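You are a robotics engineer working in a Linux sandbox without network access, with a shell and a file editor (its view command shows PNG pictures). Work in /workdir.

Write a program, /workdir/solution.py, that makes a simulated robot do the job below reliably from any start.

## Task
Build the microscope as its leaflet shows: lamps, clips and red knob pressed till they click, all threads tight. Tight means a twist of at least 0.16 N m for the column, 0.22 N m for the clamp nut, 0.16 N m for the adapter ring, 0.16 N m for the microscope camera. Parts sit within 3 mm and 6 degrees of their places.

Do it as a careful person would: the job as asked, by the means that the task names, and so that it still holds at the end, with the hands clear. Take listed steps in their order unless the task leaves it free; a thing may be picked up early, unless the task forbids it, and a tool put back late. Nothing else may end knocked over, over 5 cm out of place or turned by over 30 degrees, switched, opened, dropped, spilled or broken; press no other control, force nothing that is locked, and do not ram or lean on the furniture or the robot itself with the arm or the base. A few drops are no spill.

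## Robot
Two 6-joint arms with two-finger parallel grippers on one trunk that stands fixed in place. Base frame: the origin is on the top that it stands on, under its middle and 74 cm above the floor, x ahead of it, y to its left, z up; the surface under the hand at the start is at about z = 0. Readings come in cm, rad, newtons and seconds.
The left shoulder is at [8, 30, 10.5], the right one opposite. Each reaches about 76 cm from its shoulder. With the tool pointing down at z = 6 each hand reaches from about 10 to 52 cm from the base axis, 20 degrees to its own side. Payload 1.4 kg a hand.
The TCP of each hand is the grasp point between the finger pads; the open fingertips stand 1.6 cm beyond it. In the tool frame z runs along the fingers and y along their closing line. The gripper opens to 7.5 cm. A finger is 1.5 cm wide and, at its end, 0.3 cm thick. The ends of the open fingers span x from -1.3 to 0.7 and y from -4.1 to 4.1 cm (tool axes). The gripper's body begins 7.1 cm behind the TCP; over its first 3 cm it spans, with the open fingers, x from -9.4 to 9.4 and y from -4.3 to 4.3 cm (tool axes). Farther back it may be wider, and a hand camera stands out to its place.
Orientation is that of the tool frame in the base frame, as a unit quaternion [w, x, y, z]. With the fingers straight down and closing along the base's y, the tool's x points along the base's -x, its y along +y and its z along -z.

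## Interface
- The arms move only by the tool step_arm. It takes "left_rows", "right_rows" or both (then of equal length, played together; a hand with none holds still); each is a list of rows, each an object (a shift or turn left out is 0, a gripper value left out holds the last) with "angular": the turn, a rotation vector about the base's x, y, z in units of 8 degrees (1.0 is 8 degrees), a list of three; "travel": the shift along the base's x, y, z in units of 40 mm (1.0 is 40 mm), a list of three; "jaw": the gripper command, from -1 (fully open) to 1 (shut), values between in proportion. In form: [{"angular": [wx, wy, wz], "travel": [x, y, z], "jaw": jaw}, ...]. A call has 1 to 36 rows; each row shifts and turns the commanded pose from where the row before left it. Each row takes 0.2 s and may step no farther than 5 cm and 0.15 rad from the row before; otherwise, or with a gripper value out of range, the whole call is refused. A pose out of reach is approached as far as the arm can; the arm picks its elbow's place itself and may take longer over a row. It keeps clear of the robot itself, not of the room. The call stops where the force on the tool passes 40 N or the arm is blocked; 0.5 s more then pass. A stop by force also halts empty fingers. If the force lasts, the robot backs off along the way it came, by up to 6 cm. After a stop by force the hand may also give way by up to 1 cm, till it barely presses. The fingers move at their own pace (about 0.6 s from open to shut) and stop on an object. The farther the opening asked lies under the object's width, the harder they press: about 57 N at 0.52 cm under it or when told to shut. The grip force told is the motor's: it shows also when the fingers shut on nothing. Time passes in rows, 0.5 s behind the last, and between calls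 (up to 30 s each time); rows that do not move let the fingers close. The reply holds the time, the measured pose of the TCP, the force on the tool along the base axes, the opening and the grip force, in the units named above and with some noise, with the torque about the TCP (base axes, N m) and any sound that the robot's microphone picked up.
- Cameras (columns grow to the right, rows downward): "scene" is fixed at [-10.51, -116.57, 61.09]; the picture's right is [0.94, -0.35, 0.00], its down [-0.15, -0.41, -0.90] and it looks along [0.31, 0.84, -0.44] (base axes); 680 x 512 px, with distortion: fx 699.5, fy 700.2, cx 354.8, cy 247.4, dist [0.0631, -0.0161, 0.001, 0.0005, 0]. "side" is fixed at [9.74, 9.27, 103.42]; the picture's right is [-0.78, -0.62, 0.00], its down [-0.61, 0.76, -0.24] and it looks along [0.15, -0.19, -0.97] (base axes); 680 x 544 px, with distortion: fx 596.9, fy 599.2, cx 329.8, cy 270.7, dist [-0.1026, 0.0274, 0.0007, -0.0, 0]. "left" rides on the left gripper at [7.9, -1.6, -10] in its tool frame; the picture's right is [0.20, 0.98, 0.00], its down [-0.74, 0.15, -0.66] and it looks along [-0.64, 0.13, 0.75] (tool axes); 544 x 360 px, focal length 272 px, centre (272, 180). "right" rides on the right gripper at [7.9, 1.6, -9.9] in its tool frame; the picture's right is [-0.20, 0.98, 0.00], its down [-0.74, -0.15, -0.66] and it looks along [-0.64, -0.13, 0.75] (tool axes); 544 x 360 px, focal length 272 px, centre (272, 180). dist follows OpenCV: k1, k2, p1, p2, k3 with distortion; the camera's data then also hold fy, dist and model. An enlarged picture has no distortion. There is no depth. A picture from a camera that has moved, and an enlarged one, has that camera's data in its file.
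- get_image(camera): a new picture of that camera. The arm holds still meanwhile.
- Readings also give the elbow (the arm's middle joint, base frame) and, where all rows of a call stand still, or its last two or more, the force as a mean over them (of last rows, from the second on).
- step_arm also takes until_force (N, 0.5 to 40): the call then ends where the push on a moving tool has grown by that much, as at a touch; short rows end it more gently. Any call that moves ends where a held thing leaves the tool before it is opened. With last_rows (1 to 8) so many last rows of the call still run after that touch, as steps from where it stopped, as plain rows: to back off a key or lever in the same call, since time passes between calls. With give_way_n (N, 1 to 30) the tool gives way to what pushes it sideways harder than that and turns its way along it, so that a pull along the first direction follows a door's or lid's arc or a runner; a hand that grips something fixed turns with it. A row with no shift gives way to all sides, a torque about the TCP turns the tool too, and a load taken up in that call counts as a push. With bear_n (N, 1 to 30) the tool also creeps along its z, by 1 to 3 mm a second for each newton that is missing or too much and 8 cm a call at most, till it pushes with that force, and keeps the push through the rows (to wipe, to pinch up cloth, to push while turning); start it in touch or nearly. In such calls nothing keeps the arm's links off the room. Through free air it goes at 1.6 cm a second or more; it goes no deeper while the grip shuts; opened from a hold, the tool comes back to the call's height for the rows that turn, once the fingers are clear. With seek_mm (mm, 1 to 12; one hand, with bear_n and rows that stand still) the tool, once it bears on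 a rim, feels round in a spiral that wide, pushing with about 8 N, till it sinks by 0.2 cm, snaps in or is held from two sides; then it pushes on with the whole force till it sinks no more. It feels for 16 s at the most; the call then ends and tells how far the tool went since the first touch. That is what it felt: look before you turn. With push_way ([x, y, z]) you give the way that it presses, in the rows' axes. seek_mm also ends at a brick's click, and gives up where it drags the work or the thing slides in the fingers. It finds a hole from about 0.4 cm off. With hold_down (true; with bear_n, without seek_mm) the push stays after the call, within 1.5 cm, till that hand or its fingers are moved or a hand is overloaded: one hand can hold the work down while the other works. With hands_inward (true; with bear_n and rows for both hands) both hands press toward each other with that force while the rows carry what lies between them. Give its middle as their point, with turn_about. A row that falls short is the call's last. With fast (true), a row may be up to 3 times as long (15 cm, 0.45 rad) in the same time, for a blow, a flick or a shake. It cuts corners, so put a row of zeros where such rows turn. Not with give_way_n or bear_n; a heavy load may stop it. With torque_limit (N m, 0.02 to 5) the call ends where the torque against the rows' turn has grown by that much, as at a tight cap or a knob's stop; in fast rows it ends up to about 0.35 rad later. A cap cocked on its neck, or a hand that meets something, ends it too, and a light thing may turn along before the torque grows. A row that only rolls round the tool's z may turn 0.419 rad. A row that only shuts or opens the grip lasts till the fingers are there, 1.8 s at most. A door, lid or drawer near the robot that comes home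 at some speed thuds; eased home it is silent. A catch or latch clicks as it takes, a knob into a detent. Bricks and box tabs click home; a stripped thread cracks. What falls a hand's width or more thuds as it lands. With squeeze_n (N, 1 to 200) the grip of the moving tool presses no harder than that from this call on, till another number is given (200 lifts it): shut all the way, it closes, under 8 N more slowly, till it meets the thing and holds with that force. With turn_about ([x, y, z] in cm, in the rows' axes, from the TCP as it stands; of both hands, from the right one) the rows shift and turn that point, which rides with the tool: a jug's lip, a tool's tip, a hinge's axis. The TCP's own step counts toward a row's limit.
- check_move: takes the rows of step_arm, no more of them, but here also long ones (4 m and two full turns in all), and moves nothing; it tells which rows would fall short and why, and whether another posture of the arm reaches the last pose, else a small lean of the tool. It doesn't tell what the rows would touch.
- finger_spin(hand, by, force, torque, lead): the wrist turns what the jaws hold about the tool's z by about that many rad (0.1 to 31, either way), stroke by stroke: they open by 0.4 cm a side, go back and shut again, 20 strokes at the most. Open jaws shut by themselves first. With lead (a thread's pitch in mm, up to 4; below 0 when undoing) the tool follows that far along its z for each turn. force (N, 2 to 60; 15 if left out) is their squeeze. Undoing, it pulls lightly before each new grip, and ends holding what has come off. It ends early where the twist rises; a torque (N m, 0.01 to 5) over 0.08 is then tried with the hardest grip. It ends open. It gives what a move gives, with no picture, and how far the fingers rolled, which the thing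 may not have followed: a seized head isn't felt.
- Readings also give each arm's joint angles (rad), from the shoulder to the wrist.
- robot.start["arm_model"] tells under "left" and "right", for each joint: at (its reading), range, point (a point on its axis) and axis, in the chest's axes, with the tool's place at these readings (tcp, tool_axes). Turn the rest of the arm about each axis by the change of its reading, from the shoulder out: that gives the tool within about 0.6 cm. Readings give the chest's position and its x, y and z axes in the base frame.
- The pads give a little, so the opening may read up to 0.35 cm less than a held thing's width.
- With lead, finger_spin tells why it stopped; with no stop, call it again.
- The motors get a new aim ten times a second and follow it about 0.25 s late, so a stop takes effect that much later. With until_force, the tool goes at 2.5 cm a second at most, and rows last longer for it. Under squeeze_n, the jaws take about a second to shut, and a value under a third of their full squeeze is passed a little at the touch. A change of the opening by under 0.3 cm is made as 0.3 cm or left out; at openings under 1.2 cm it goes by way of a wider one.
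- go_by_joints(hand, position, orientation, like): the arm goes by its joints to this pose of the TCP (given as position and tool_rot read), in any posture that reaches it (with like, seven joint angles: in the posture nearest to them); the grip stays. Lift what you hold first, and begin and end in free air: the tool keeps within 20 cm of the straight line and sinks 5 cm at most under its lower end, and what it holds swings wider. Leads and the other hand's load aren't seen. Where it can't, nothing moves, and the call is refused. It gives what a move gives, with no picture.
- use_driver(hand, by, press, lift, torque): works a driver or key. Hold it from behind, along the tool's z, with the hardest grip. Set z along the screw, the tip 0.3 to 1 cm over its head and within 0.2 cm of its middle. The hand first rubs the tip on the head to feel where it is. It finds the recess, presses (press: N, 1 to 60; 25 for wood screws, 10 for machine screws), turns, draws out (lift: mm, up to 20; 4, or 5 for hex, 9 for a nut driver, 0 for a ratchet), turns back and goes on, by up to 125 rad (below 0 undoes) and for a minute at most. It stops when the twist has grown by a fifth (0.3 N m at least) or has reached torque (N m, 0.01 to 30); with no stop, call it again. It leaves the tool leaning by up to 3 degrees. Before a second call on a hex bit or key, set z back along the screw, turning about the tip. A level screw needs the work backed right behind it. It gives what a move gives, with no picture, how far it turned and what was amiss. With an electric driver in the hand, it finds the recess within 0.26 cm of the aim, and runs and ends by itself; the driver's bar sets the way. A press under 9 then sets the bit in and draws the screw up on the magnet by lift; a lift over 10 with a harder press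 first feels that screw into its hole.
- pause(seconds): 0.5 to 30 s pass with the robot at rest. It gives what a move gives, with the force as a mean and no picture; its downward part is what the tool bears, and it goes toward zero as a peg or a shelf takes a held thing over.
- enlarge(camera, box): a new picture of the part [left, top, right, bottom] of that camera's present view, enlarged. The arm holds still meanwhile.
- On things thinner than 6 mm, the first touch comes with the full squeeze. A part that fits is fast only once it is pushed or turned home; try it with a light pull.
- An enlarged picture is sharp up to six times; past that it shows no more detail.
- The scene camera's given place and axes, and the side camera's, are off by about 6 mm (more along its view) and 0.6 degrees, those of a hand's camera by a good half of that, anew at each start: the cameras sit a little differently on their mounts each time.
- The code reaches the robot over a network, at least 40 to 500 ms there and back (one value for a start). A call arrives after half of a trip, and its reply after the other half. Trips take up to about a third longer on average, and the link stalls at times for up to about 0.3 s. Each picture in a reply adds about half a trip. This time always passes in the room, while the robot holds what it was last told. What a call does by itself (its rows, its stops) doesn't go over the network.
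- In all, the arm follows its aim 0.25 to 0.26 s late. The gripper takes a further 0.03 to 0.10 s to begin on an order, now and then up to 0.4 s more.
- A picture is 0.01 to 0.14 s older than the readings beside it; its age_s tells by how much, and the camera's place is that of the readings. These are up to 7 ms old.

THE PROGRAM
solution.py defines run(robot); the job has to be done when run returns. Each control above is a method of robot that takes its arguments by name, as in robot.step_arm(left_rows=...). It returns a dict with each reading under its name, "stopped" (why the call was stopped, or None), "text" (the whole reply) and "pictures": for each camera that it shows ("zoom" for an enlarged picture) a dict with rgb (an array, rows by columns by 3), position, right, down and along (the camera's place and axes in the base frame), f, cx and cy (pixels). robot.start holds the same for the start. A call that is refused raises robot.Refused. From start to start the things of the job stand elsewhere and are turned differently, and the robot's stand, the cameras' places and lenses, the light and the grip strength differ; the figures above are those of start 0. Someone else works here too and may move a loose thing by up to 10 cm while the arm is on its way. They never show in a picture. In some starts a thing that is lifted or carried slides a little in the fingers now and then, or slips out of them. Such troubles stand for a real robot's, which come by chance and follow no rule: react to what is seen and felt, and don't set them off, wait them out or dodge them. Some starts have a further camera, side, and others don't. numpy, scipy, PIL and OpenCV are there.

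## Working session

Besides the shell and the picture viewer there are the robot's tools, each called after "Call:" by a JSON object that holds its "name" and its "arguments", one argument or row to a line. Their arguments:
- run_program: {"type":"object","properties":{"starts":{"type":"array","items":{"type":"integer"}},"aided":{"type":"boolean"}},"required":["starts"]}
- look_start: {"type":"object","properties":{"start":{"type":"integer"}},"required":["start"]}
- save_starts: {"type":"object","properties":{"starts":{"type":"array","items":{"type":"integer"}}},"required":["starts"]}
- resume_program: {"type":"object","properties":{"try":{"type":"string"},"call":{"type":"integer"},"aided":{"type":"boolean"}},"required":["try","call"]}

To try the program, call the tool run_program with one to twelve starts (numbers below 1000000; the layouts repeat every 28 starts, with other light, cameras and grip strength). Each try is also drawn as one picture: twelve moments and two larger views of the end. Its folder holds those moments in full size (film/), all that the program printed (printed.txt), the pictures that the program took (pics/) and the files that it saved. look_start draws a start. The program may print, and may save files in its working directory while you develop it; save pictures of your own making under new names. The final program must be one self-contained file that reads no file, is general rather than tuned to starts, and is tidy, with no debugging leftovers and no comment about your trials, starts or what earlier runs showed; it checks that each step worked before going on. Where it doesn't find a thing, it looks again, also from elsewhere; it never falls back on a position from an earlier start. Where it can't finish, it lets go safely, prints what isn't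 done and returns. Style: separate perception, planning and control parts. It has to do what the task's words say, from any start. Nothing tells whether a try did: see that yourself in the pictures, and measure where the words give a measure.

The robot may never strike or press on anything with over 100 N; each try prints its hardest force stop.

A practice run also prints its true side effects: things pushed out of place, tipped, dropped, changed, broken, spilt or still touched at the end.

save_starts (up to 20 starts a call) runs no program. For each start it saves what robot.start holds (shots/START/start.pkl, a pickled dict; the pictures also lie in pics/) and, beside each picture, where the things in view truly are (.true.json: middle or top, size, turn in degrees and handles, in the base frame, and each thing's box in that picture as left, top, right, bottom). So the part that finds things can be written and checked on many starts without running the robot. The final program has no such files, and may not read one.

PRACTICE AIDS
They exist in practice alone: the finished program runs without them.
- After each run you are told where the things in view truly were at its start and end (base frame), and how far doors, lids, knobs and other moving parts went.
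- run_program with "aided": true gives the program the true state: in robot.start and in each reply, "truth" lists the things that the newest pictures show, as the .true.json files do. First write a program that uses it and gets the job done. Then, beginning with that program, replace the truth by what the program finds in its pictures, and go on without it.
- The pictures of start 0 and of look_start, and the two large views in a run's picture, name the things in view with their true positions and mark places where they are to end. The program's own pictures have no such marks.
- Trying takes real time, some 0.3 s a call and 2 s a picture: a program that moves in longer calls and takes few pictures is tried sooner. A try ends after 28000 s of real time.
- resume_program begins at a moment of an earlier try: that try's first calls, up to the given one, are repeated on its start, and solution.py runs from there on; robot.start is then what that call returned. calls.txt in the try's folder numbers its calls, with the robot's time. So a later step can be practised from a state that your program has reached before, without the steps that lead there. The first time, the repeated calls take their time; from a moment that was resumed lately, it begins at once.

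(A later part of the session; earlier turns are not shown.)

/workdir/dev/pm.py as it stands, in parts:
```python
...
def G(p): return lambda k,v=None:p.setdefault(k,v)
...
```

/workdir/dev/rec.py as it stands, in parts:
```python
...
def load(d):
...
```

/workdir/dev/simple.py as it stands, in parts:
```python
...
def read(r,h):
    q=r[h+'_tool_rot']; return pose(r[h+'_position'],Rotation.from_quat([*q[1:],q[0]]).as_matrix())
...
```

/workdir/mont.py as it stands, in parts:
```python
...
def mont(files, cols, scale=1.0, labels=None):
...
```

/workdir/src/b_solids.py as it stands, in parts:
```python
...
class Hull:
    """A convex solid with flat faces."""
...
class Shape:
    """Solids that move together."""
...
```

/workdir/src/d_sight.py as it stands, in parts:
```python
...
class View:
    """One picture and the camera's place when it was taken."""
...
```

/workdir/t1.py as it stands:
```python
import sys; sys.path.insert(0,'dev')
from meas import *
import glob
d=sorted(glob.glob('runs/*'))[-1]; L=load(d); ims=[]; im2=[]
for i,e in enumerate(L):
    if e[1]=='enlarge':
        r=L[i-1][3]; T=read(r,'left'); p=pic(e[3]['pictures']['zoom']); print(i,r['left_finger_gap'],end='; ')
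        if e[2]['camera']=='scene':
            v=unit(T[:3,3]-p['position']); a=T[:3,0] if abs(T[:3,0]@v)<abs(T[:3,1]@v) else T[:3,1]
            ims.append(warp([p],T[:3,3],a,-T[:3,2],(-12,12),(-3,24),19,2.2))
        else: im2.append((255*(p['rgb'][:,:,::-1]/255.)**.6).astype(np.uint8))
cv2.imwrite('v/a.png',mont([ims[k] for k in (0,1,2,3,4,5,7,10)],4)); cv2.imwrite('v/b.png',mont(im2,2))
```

Call:
{"name": "run_program", "arguments": {
  "starts": [6]
}}

```text
start 6: the program ran to its end; ended at 85 s after 73 calls; force stops 0; side effects: none; picture: runs/009_start6/film.png
truly, at the start (base frame, cm): microscope base middle [34.8, -6.7, 2.0], turned -96.0 degrees; stage plate middle [30.4, -40.0, 1.8], turned -94.0 degrees; collar middle [14.9, 5.5, 0.6], turned -64.0 degrees; lamp bracket middle [30.2, 8.6, 1.0], turned -87.0 degrees; ring light middle [43.8, -21.5, 1.1], turned -111.0 degrees; spacer tube middle [25.0, 16.4, 2.3], turned -72.0 degrees; focus arm middle [28.8, -22.0, 2.0], turned -86.0 degrees; screen bracket middle [46.3, 12.7, 0.9], turned -79.0 degrees; brass washer middle [32.6, -32.0, 1.7], turned -94.0 degrees; zoom lens middle [38.5, 26.7, 4.8], turned -72.0 degrees; small monitor middle [45.7, -42.1, 4.4], turned -94.0 degrees; stage clip middle [38.7, -41.1, 1.9], turned -94.0 degrees; spot lamp middle [38.9, -31.4, 4.4], turned -94.0 degrees; stage clip middle [38.4, -45.6, 1.9], turned -94.0 degrees; spot lamp middle [38.6, -36.1, 4.4], turned -94.0 degrees; dimmer knob middle [34.0, 15.4, 0.9], turned -104.0 degrees
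truly, at the end (base frame, cm): microscope base middle [34.8, -6.7, 2.0], turned -96.0 degrees; stage plate middle [30.4, -40.0, 1.8], turned -94.0 degrees; collar middle [14.9, 5.5, 0.6], turned -64.0 degrees; lamp bracket middle [30.2, 8.6, 1.0], turned -87.0 degrees; ring light middle [43.8, -21.5, 1.1], turned -111.0 degrees; spacer tube middle [25.0, 16.4, 2.3], turned -72.0 degrees; focus arm middle [28.8, -22.0, 2.0], turned -86.0 degrees; screen bracket middle [46.3, 12.7, 0.9], turned -79.0 degrees; brass washer middle [32.6, -32.0, 1.7], turned -94.0 degrees; zoom lens middle [38.5, 26.7, 4.8], turned -72.0 degrees; small monitor middle [45.7, -42.1, 4.4], turned -94.0 degrees; stage clip middle [38.7, -41.1, 1.9], turned -94.0 degrees; spot lamp middle [38.9, -31.4, 4.4], turned -94.0 degrees; stage clip middle [38.4, -45.6, 1.9], turned -94.0 degrees; spot lamp middle [38.6, -36.1, 4.4], turned -94.0 degrees; dimmer knob middle [34.0, 15.4, 0.9], turned -104.0 degrees
```

```bash
cd /workdir; python3 t1.py
```

```text
5 7.49; 10 7.49; 15 7.49; 20 7.49; 25 7.49; 30 0.0; 34 1.91; 38 3.7; 42 5.61; 46 7.49; 51 0.0; 55 3.8; 59 7.49; 64 7.49; 67 3.8; 70 1.49; 73 0.0; 
```

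View /workdir/v/a.png

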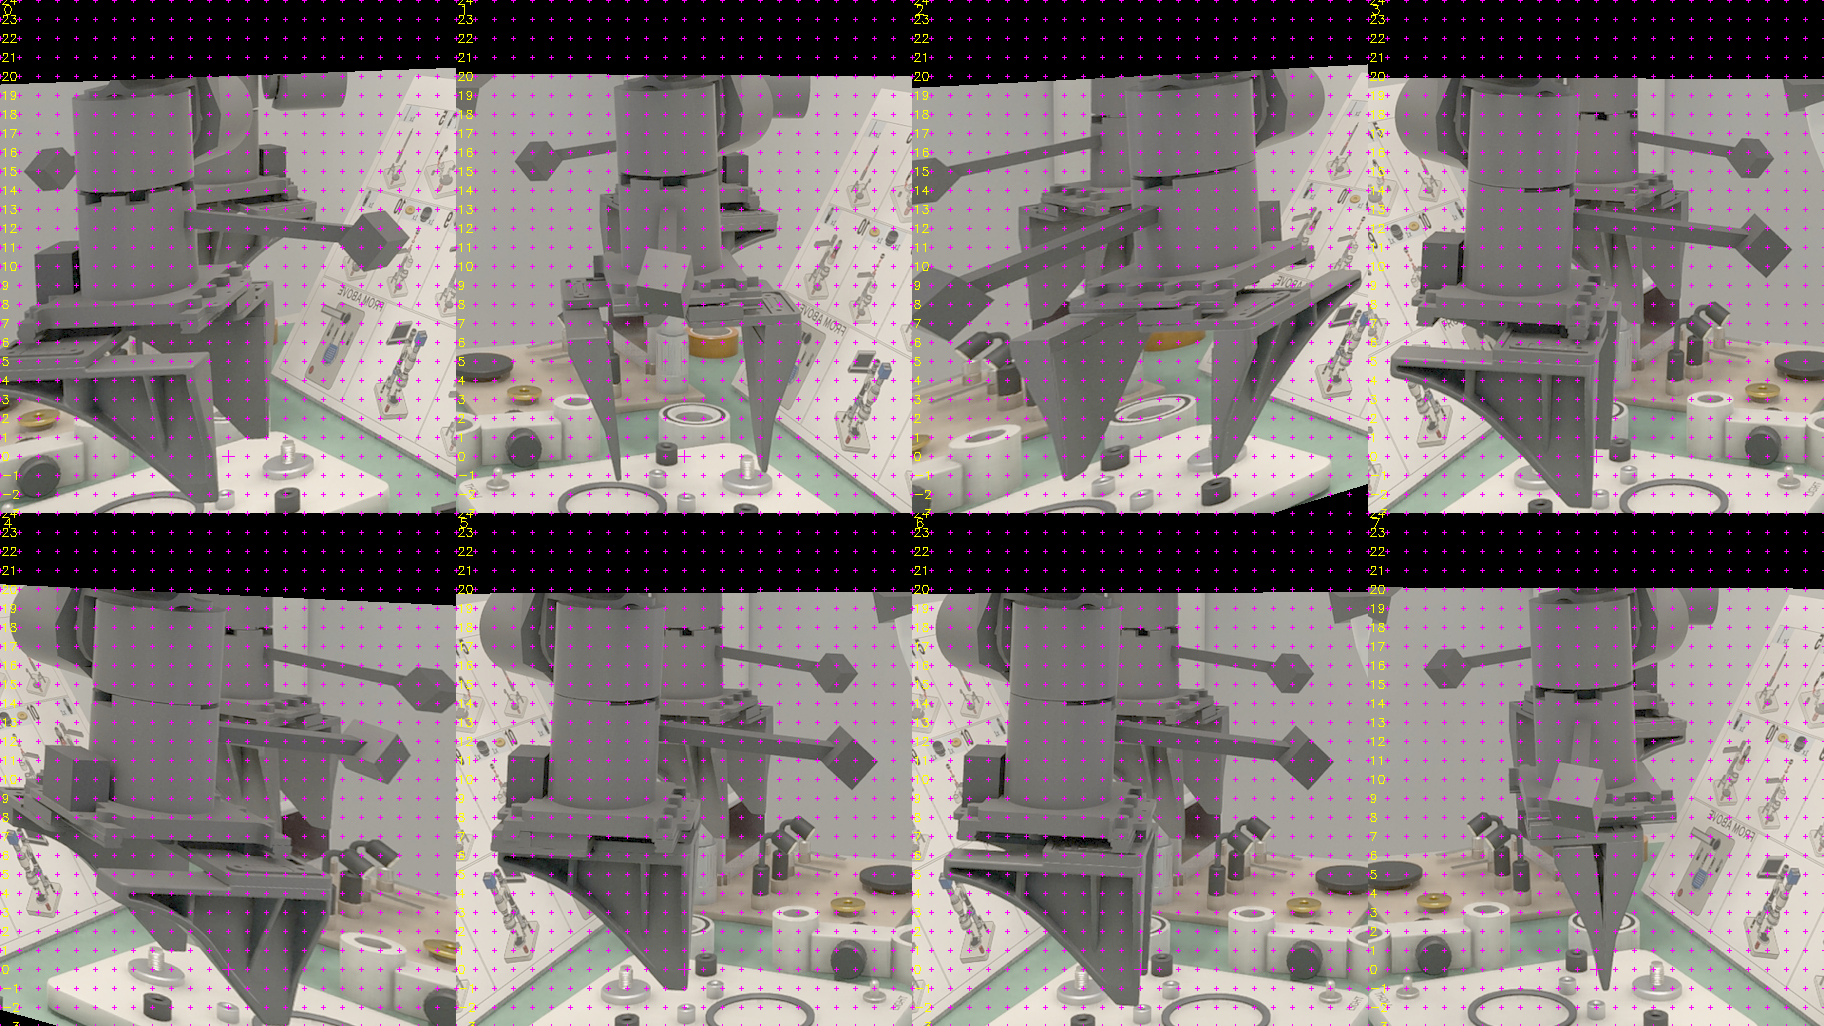

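View /workdir/v/b.png

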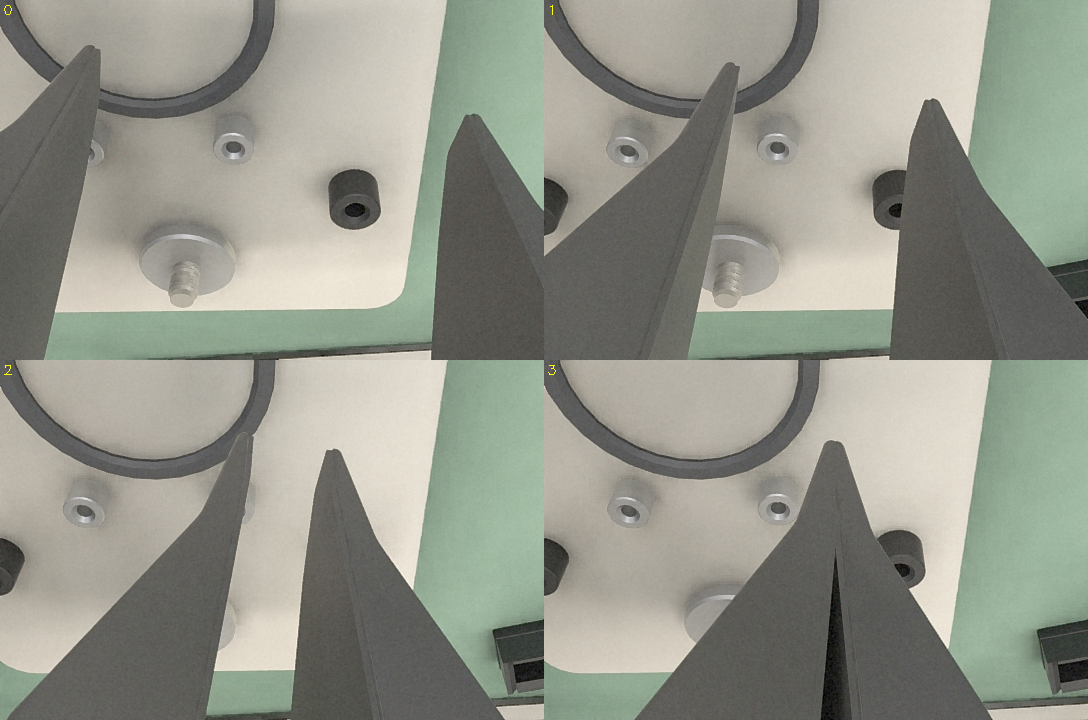

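```bash
cd /workdir; cat > t6.py <<'E'
import sys,time,pickle; sys.path.insert(0,'dev')
from shapefit import *
from pm import G
DARK=(50,50,50)
def finger(p):
    g=G(p); xa=g('xa',0.6); zk=g('zk',-0.8); zt=g('zt',1.6); zb=g('zb',-5.6)
    tip=[(xa-g('dx',0.05),0,zt),(xa-p['dx'],g('t0',0.22),zt),(g('xb',-0.55),0,zt),(p['xb'],p['t0'],zt)]
    mid=[(xa,0,zk),(xa,g('t1',0.55),zk),(g('xc',-2.5),0,zk),(p['xc'],g('t1b',0.5),zk)]
    rear=[(g('xr',0.7),g('yi',0.25),zb),(p['xr'],g('t2',2.1),zb),(g('xd',-6.5),p['yi'],zb),(p['xd'],g('t2b',2.0),zb)]
    return Shape(Hull(tip+mid,DARK),Hull(mid+rear,DARK))
L=load('runs/009_start6'); data=[]
for i,e in enumerate(L):
    if e[1]=='pause': r=e[3]
    if e[1]=='get_image' or e[1]=='enlarge' and e[2]['camera']=='left':
        v=View(pic(list(e[3]['pictures'].values())[0])); T=read(r,'left'); data.append((v,r['left_finger_gap'],inv(T)@v.told))
print([d[2][:3,3] for d in data[::5]])
X=data[-1][2]
S=[pickle.load(open(f'shots/{i}/start.pkl','rb')) for i in range(48)]
for h in SIDE:
    Xs=[inv(read(s,h))@View(s['pictures'][h]).told for s in S]; print(h,np.mean([x[:3,3] for x in Xs],0),np.std([x[:3,3] for x in Xs],0),np.mean([x[:3,:3] for x in Xs],0).T.round(4).tolist(),np.std([err(x,Xs[0])[3:] for x in Xs],0))
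    # finger tips in the start pictures
    tips=[]
    for s in S:
        im=s['pictures'][h]['rgb']; tips.append(im.max(2)<75)
    cv2.imwrite(f'v/{h}.png',cv2.resize((np.mean(tips,0)*255).astype(np.uint8)[90:220,150:400],None,fx=3,fy=3,interpolation=cv2.INTER_NEAREST))
cv2.imwrite('v/a.png',mont(['v/left.png','v/right.png'],2))
E
python3 t6.py
```

```text
[array([  7.928,  -1.564, -10.061]), array([  7.803,  -1.687, -10.044]), array([  7.839,  -1.579, -10.06 ]), array([  7.828,  -1.631, -10.054])]
left [  7.896  -1.64  -10.035] [0.072 0.052 0.039] [[0.203, 0.9792, 0.0001], [-0.7385, 0.1531, -0.6566], [-0.643, 0.1332, 0.7542]] [0.064 0.071 0.054]
right [ 7.901  1.629 -9.914] [0.12  0.103 0.03 ] [[-0.2027, 0.9792, -0.0], [-0.7385, -0.1529, -0.6567], [-0.6431, -0.1331, 0.7542]] [0.063 0.069 0.049]
```

View /workdir/v/a.png

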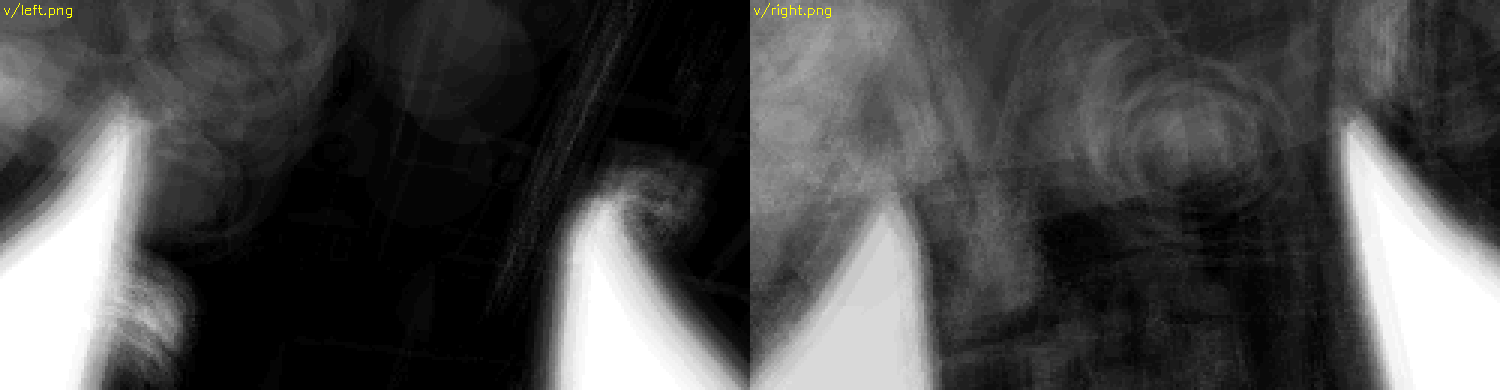

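```bash
cd /workdir; ls; wc -l src/*.py dev/*.py; cat src/a_geometry.py src/b_solids.py
```

```text
dev
mont.py
pics
runs
shots
solution.py
src
start0
t1.py
t2.py
t3.py
t4.py
t5.py
t6.py
t_kin.py
v
  144 src/a_geometry.py
  210 src/b_solids.py
   82 src/c_kit.py
   96 src/d_sight.py
   50 dev/fitdev.py
   26 dev/meas.py
   65 dev/pm.py
   29 dev/rec.py
   49 dev/shapefit.py
   28 dev/simple.py
  779 total
import numpy as np
import cv2
from scipy.spatial.transform import Rotation

# =====================================================================================
# Geometry.  Lengths in cm, angles in rad; a pose is a 4 x 4 matrix.
# =====================================================================================

EX, EY, EZ = np.eye(3)
DEG = np.pi / 180


def unit(v):
    v = np.asarray(v, float)
    return v / (np.linalg.norm(v, axis=-1, keepdims=True) + 1e-12)


def rot(v):
    """Rotation matrix of a rotation vector."""
    return cv2.Rodrigues(np.asarray(v, float).reshape(3, 1))[0]


def rotvec(m):
    return Rotation.from_matrix(m[:3, :3]).as_rotvec()


def pose(position=(0, 0, 0), turn=None):
    t = np.eye(4)
    t[:3, 3] = position
    if turn is not None:
        t[:3, :3] = turn
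    return t


def upright(x, y, z=0.0, yaw=0.0):
    return pose((x, y, z), rot(EZ * yaw))


def inv(t):
    return pose(-t[:3, :3].T @ t[:3, 3], t[:3, :3].T)


def apply(t, points):
    return np.asarray(points, float) @ t[:3, :3].T + t[:3, 3]


def shifted(t, by):
    return pose(t[:3, 3] + by, t[:3, :3])


def turned(t, turn, about):
    """The pose t after a turn (rotation vector) about a point."""
    r = rot(turn)
    return pose(about + r @ (t[:3, 3] - about), r @ t[:3, :3])


def blend(a, b, s):
    return pose(a[:3, 3] + s * (b[:3, 3] - a[:3, 3]),
                rot(s * rotvec(b[:3, :3] @ a[:3, :3].T)) @ a[:3, :3])


def gap(a, b):
    """Distance and angle between two poses."""
    return np.linalg.norm(a[:3, 3] - b[:3, 3]), np.linalg.norm(rotvec(a[:3, :3] @ b[:3, :3].T))


def yaw_of(t):
    return np.arctan2(t[1, 0], t[0, 0])


def tilt_of(t):
    return np.arccos(np.clip(t[2, 2], -1, 1))


def wrap(a, period=2 * np.pi):
    return (a + period / 2) % period - period / 2


def tool_turn(heading, lean=0.0, roll=0.0):
    """Tool axes with the fingers down, leaning toward the heading, the camera on the near side."""
    return rot(EZ * heading) @ rot(EY * (np.pi - lean)) @ rot(EZ * roll)


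# =====================================================================================
# Arm kinematics.  Joints: base, shoulder, elbow, wrist pitch, wrist yaw, wrist roll.
# =====================================================================================

SIDE = {"left": 1.0, "right": -1.0}
JOINT_LOW = np.array([-2.583, -1.536, 0.035, -1.536, 0.035, -2.059])
JOINT_HIGH = np.array([3.019, 2.059, 3.054, 1.536, 3.107, 2.059])
SHOULDER_OUT, SHOULDER_UP, UPPER_ARM, WRIST_LINK = 2.0, 10.5, 26.4, 7.4
FOREARM, FOREARM_BEND = np.hypot(24.5, 6.0), np.arctan2(6.0, 24.5)
TCP_FROM_WRIST = np.array([4.4, 0.0, 16.63])


def arm_foot(hand):
    return np.array([6.0, 30.0 * SIDE[hand], 0.0])


def chain(hand, q):
    """Tool pose, and a point on each joint's axis and the axis itself."""
    s = -SIDE[hand]
    plane = rot(EZ * s * q[0])
    out, across = plane[:, 0], plane[:, 1]

    def along(angle):
        return out * np.sin(angle) + EZ * np.cos(angle)

    shoulder = arm_foot(hand) + SHOULDER_OUT * out + SHOULDER_UP * EZ
    elbow = shoulder + UPPER_ARM * along(q[1])
    wrist = elbow + FOREARM * along(q[1] + q[2] - FOREARM_BEND)
    pitch = q[1] + q[2] + q[3]
    knuckle = wrist + WRIST_LINK * along(pitch)
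    r5 = plane @ rot(EY * pitch) @ rot(EX * s * (q[4] - np.pi / 2))
    r6 = r5 @ rot(EZ * s * q[5])
    points = np.array([arm_foot(hand), shoulder, elbow, wrist, knuckle, knuckle])
    axes = np.array([s * EZ, across, across, across, s * r5[:, 0], s * r5[:, 2]])
    return pose(knuckle + r6 @ TCP_FROM_WRIST, r6), points, axes


def joints_for(hand, tool):
    """Joint angles for a tool pose, or None where the arm is too short."""
    s = -SIDE[hand]
    r = tool[:3, :3]
    knuckle = tool[:3, 3] - r @ TCP_FROM_WRIST - arm_foot(hand)
    heading = np.arctan2(knuckle[1], knuckle[0])
    m = rot(-EZ * heading) @ r
    pitch = np.arctan2(m[0, 2], m[2, 2]) % (2 * np.pi)
    swing = -np.arcsin(np.clip(m[1, 2], -1, 1))
    roll = np.arctan2(m[1, 0], m[1, 1])
    out = np.hypot(knuckle[0], knuckle[1]) - SHOULDER_OUT - WRIST_LINK * np.sin(pitch)
    up = knuckle[2] - SHOULDER_UP - WRIST_LINK * np.cos(pitch)
    c = (out * out + up * up - UPPER_ARM ** 2 - FOREARM ** 2) / (2 * UPPER_ARM * FOREARM)
    if abs(c) >= 1:
        return None
    bend = np.arccos(c)
    shoulder = np.arctan2(out, up) - np.arctan2(FOREARM * np.sin(bend), UPPER_ARM + FOREARM * c)
    elbow = bend + FOREARM_BEND
    return np.array([s * heading, shoulder, elbow, pitch - shoulder - elbow, np.pi / 2 + s * swing, s * roll])


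def joint_room(q):
    """How far the joints are from their ends."""
    return -1.0 if q is None else min((q - JOINT_LOW).min(), (JOINT_HIGH - q).min())
from a_geometry import *
from scipy.spatial import ConvexHull

# =====================================================================================
# Solids: what parts and hands are made of.  Each can be hit by rays, tells its
# distance from points, and lists the edges that an eye at some place would see.
# =====================================================================================

BLACK, SLATE, WHITE, STEEL = (58, 58, 58), (78, 80, 84), (222, 217, 203), (178, 180, 178)
RED, BLUE, BRASS, WOOD = (205, 70, 55), (50, 120, 200), (200, 160, 50), (178, 152, 122)


class Lathe:
    """A turned solid.  Its profile (r, z) runs outward, up and inward again."""

    def __init__(self, profile, colour, at=(0, 0, 0), turn=None, paint=None):
        self.frame = pose(at, turn)
        self.profile = p = np.array(profile, float)
        self.start, self.step = p[:-1], np.diff(p, axis=0)
        self.normal = unit(self.step[:, ::-1] * (1, -1))
        self.colour = np.array([(paint or {}).get(i, colour) for i in range(len(p) - 1)], float)
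        low, high = p[:, 1].min(), p[:, 1].max()
        self.middle = apply(self.frame, (0, 0, (low + high) / 2))
        self.reach = np.hypot(p[:, 0].max(), (high - low) / 2)

    def hit(self, eye, rays):
        """Length along each ray to the surface, and the normal and colour there."""
        r0, z0 = self.start.T[:, :, None]
        dr, dz = self.step.T[:, :, None]
        dz = np.where(np.abs(dz) < 1e-3, 1e-3, dz)
        slope = dr / dz
        level = r0 + slope * (eye[2] - z0)
        a = rays[:, 0] ** 2 + rays[:, 1] ** 2 - (slope * rays[:, 2]) ** 2
        b = rays[:, :2] @ eye[:2] - level * slope * rays[:, 2]
        c = eye[0] ** 2 + eye[1] ** 2 - level ** 2
        with np.errstate(invalid="ignore", divide="ignore"):
            root = np.sqrt(b * b - a * c)
            t = np.stack([(-b - root) / a, (-b + root) / a])
            s = (eye[2] + t * rays[:, 2] - z0) / dz
            t = np.where((s >= 0) & (s <= 1) & (t > 0), t, np.inf).min(0)
        face, t = t.argmin(0), t.min(0)
        outward = unit((eye + np.where(np.isfinite(t), t, 0)[:, None] * rays)[:, :2])
        return t, np.c_[outward * self.normal[face, :1], self.normal[face, 1]], self.colour[face]

    def distance(self, points):
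        p = np.c_[np.hypot(points[:, 0], points[:, 1]), points[:, 2]][:, None] - self.start
        s = np.clip((p * self.step).sum(2) / (self.step ** 2).sum(1), 0, 1)
        d = np.linalg.norm(p - s[..., None] * self.step, axis=2).min(1)
        with np.errstate(invalid="ignore", divide="ignore"):
            s = p[..., 1] / self.step[:, 1]
            crossings = ((p[..., 1] > 0) != (p[..., 1] > self.step[:, 1])) & (s * self.step[:, 0] > p[..., 0])
        return np.where(crossings.sum(1) % 2 == 1, -d, d)

    def edges(self, eye, spacing):
        """Points on rims and outlines, and the edges' directions there."""
        points, tangents = [], []
        for r, z in np.unique(self.profile[self.profile[:, 0] > 0.05], axis=0):
            count = int(np.clip(2 * np.pi * r / spacing, 8, 400))
            a = (np.arange(count) + 0.5) * 2 * np.pi / count
            points.append(np.c_[r * np.cos(a), r * np.sin(a), np.full(count, z)])
            tangents.append(np.c_[-np.sin(a), np.cos(a), np.zeros(count)])
        away, bearing = np.hypot(eye[0], eye[1]), np.arctan2(eye[1], eye[0])
        for (r, z), (dr, dz), (nr, nz) in zip(self.start, self.step, self.normal):
            c = (r - nz / nr * (eye[2] - z)) / (away + 1e-9) if nr > 0.2 else 2.0
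            count = int(round(np.hypot(dr, dz) / spacing))
            if abs(c) < 1 and count:
                s = (np.arange(count) + 0.5) / count
                for a in (bearing - np.arccos(c), bearing + np.arccos(c)):
                    out = np.array([np.cos(a), np.sin(a), 0])
                    points.append(np.outer(r + s * dr, out) + np.outer(z + s * dz, EZ))
                    tangents.append(np.tile(unit(dr * out + dz * EZ), (count, 1)))
        return np.vstack(points), np.vstack(tangents)

    def skin(self, spacing):
        """Points all over the surface."""
        points = []
        for start, step in zip(self.start, self.step):
            for s in np.linspace(0, 1, 2 + int(np.hypot(*step) / spacing)):
                r, z = start + s * step
                a = np.linspace(0, 2 * np.pi, 1 + int(np.ceil(2 * np.pi * r / spacing)), endpoint=False)
                points.append(np.c_[r * np.cos(a), r * np.sin(a), np.full(len(a), z)])
        return np.vstack(points)


class Hull:
    """A convex solid with flat faces."""

    def __init__(self, corners, colour):
        self.frame = np.eye(4)
        self.corners = corners = np.array(corners, float)
        hull = ConvexHull(corners)
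        self.triangles = corners[hull.simplices]
        self.planes = np.unique(hull.equations.round(6), axis=0)
        self.colour = np.array(colour, float)
        self.middle = (corners.min(0) + corners.max(0)) / 2
        self.reach = np.linalg.norm(corners - self.middle, axis=1).max()
        normals = hull.equations[:, :3]
        self.lines = [(*corners[np.delete(hull.simplices[i], k)], normals[i], normals[j])
                      for i, beside in enumerate(hull.neighbors) for k, j in enumerate(beside)
                      if j > i and normals[i] @ normals[j] < 0.99999]

    def hit(self, eye, rays):
        slope = self.planes[:, :3] @ rays.T
        t = -(self.planes @ np.r_[eye, 1])[:, None] / np.where(np.abs(slope) < 1e-12, 1e-12, slope)
        enter = np.where(slope <= -1e-12, t, -np.inf)
        face, enter, leave = enter.argmax(0), enter.max(0), np.where(slope > -1e-12, t, np.inf).min(0)
        return (np.where((enter < leave) & (enter > 0), enter, np.inf), self.planes[face, :3],
                np.tile(self.colour, (len(rays), 1)))

    def distance(self, points):
        return (points @ self.planes[:, :3].T + self.planes[:, 3]).max(1)

    def edges(self, eye, spacing):
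        points, tangents = [np.zeros((0, 3))], [np.zeros((0, 3))]
        for a, b, first, second in self.lines:
            facing = int(first @ (eye - a) > 0) + int(second @ (eye - a) > 0)
            count = int(np.linalg.norm(b - a) / spacing + 0.7)
            if count and (facing == 1 or facing == 2 and first @ second < 0.8):
                points.append(a + np.outer((np.arange(count) + 0.5) / count, b - a))
                tangents.append(np.tile(unit(b - a), (count, 1)))
        return np.vstack(points), np.vstack(tangents)

    def skin(self, spacing):
        points = []
        for a, b, c in self.triangles:
            n = 1 + int(max(np.linalg.norm(b - a), np.linalg.norm(c - a), np.linalg.norm(c - b)) / spacing * 1.5)
            points += [a + (b - a) * i / n + (c - a) * j / n for i in range(n + 1) for j in range(n + 1 - i)]
        points = np.array(points)
        first = np.unique(np.round(points / spacing), axis=0, return_index=True)[1]
        return np.vstack([self.corners, points[first]])


def box(x, y, z, colour):
    return Hull([(a, b, c) for a in x for b in y for c in z], colour)


def slab(x, y, z, corner, colour):
    """A box with rounded upright edges."""
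    arc = np.linspace(0, np.pi / 2, 5)
    return Hull([(a + sa * corner * (np.cos(t) - 1), b + sb * corner * (np.sin(t) - 1), c)
                 for a, sa in zip(x, (-1, 1)) for b, sb in zip(y, (-1, 1)) for t in arc for c in z], colour)


def rod(radius, z, colour, at=(0, 0), bevel=0.0):
    top = [(radius, z[1] - bevel), (radius - bevel, z[1])] if bevel else [(radius, z[1])]
    return Lathe([(0, z[0]), (radius, z[0]), *top, (0, z[1])], colour, (*at, 0))


def tube(bore, radius, z, colour, at=(0, 0), bevel=0.0):
    top = [(bore + bevel, z[1]), (bore, z[1] - bevel)] if bevel else [(bore, z[1])]
    return Lathe([(bore, z[0]), (radius, z[0]), (radius, z[1]), *top, (bore, z[0])], colour, (*at, 0))


class Shape:
    """Solids that move together."""

    def __init__(self, *solids):
        self.solids = solids
        middles = np.array([s.middle for s in solids])
        reaches = np.array([s.reach for s in solids])[:, None]
        self.middle = ((middles - reaches).min(0) + (middles + reaches).max(0)) / 2
        self.reach = (np.linalg.norm(middles - self.middle, axis=1) + reaches[:, 0]).max()
        self.skins = {}

    def skin(self, spacing=0.5):
        if spacing not in self.skins:
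            points = np.vstack([apply(s.frame, s.skin(spacing)) for s in self.solids])
            self.skins[spacing] = points[np.unique(np.round(points / spacing * 2), axis=0, return_index=True)[1]]
        return self.skins[spacing]

    def distance(self, place, points, limit):
        """Least distance from the points; anything beyond the limit is told as the limit."""
        points = points[np.linalg.norm(points - apply(place, self.middle), axis=1) < self.reach + limit]
        points, least = apply(inv(place), points), limit
        for solid in self.solids if len(points) else ():
            near = points[np.linalg.norm(points - solid.middle, axis=1) < solid.reach + least]
            if len(near):
                least = min(least, solid.distance(apply(inv(solid.frame), near)).min())
        return least

    def edges(self, place, eye, spacing):
        points, tangents = [], []
        for solid in self.solids:
            p, t = solid.edges(apply(inv(place @ solid.frame), eye), spacing)
            points.append(apply(solid.frame, p))
            tangents.append(t @ solid.frame[:3, :3].T)
        return np.vstack(points), np.vstack(tangents)


def cast(things, eye, rays):
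    """Follow unit rays into (shape, place) pairs: length, index of the thing hit (or -1), lit colour."""
    length, which, colour = np.full(len(rays), np.inf), np.full(len(rays), -1), np.zeros((len(rays), 3))

    def toward(middle, reach, among):
        offset = middle - eye
        slack = offset @ offset - reach * reach
        return among if slack <= 0 else among[rays[among] @ offset > np.sqrt(slack)]

    for index, (shape, place) in enumerate(things):
        bundle = toward(apply(place, shape.middle), shape.reach, np.arange(len(rays)))
        for solid in shape.solids if len(bundle) else ():
            some = toward(apply(place, solid.middle), solid.reach, bundle)
            if len(some):
                frame = place @ solid.frame
                t, normal, paint = solid.hit(apply(inv(frame), eye), rays[some] @ frame[:3, :3])
                nearer = t < length[some]
                light = 0.62 + 0.38 * (normal[nearer] @ frame[2, :3])
                some = some[nearer]
                length[some], which[some], colour[some] = t[nearer], index, paint[nearer] * light[:, None]
    return length, which, colour
```

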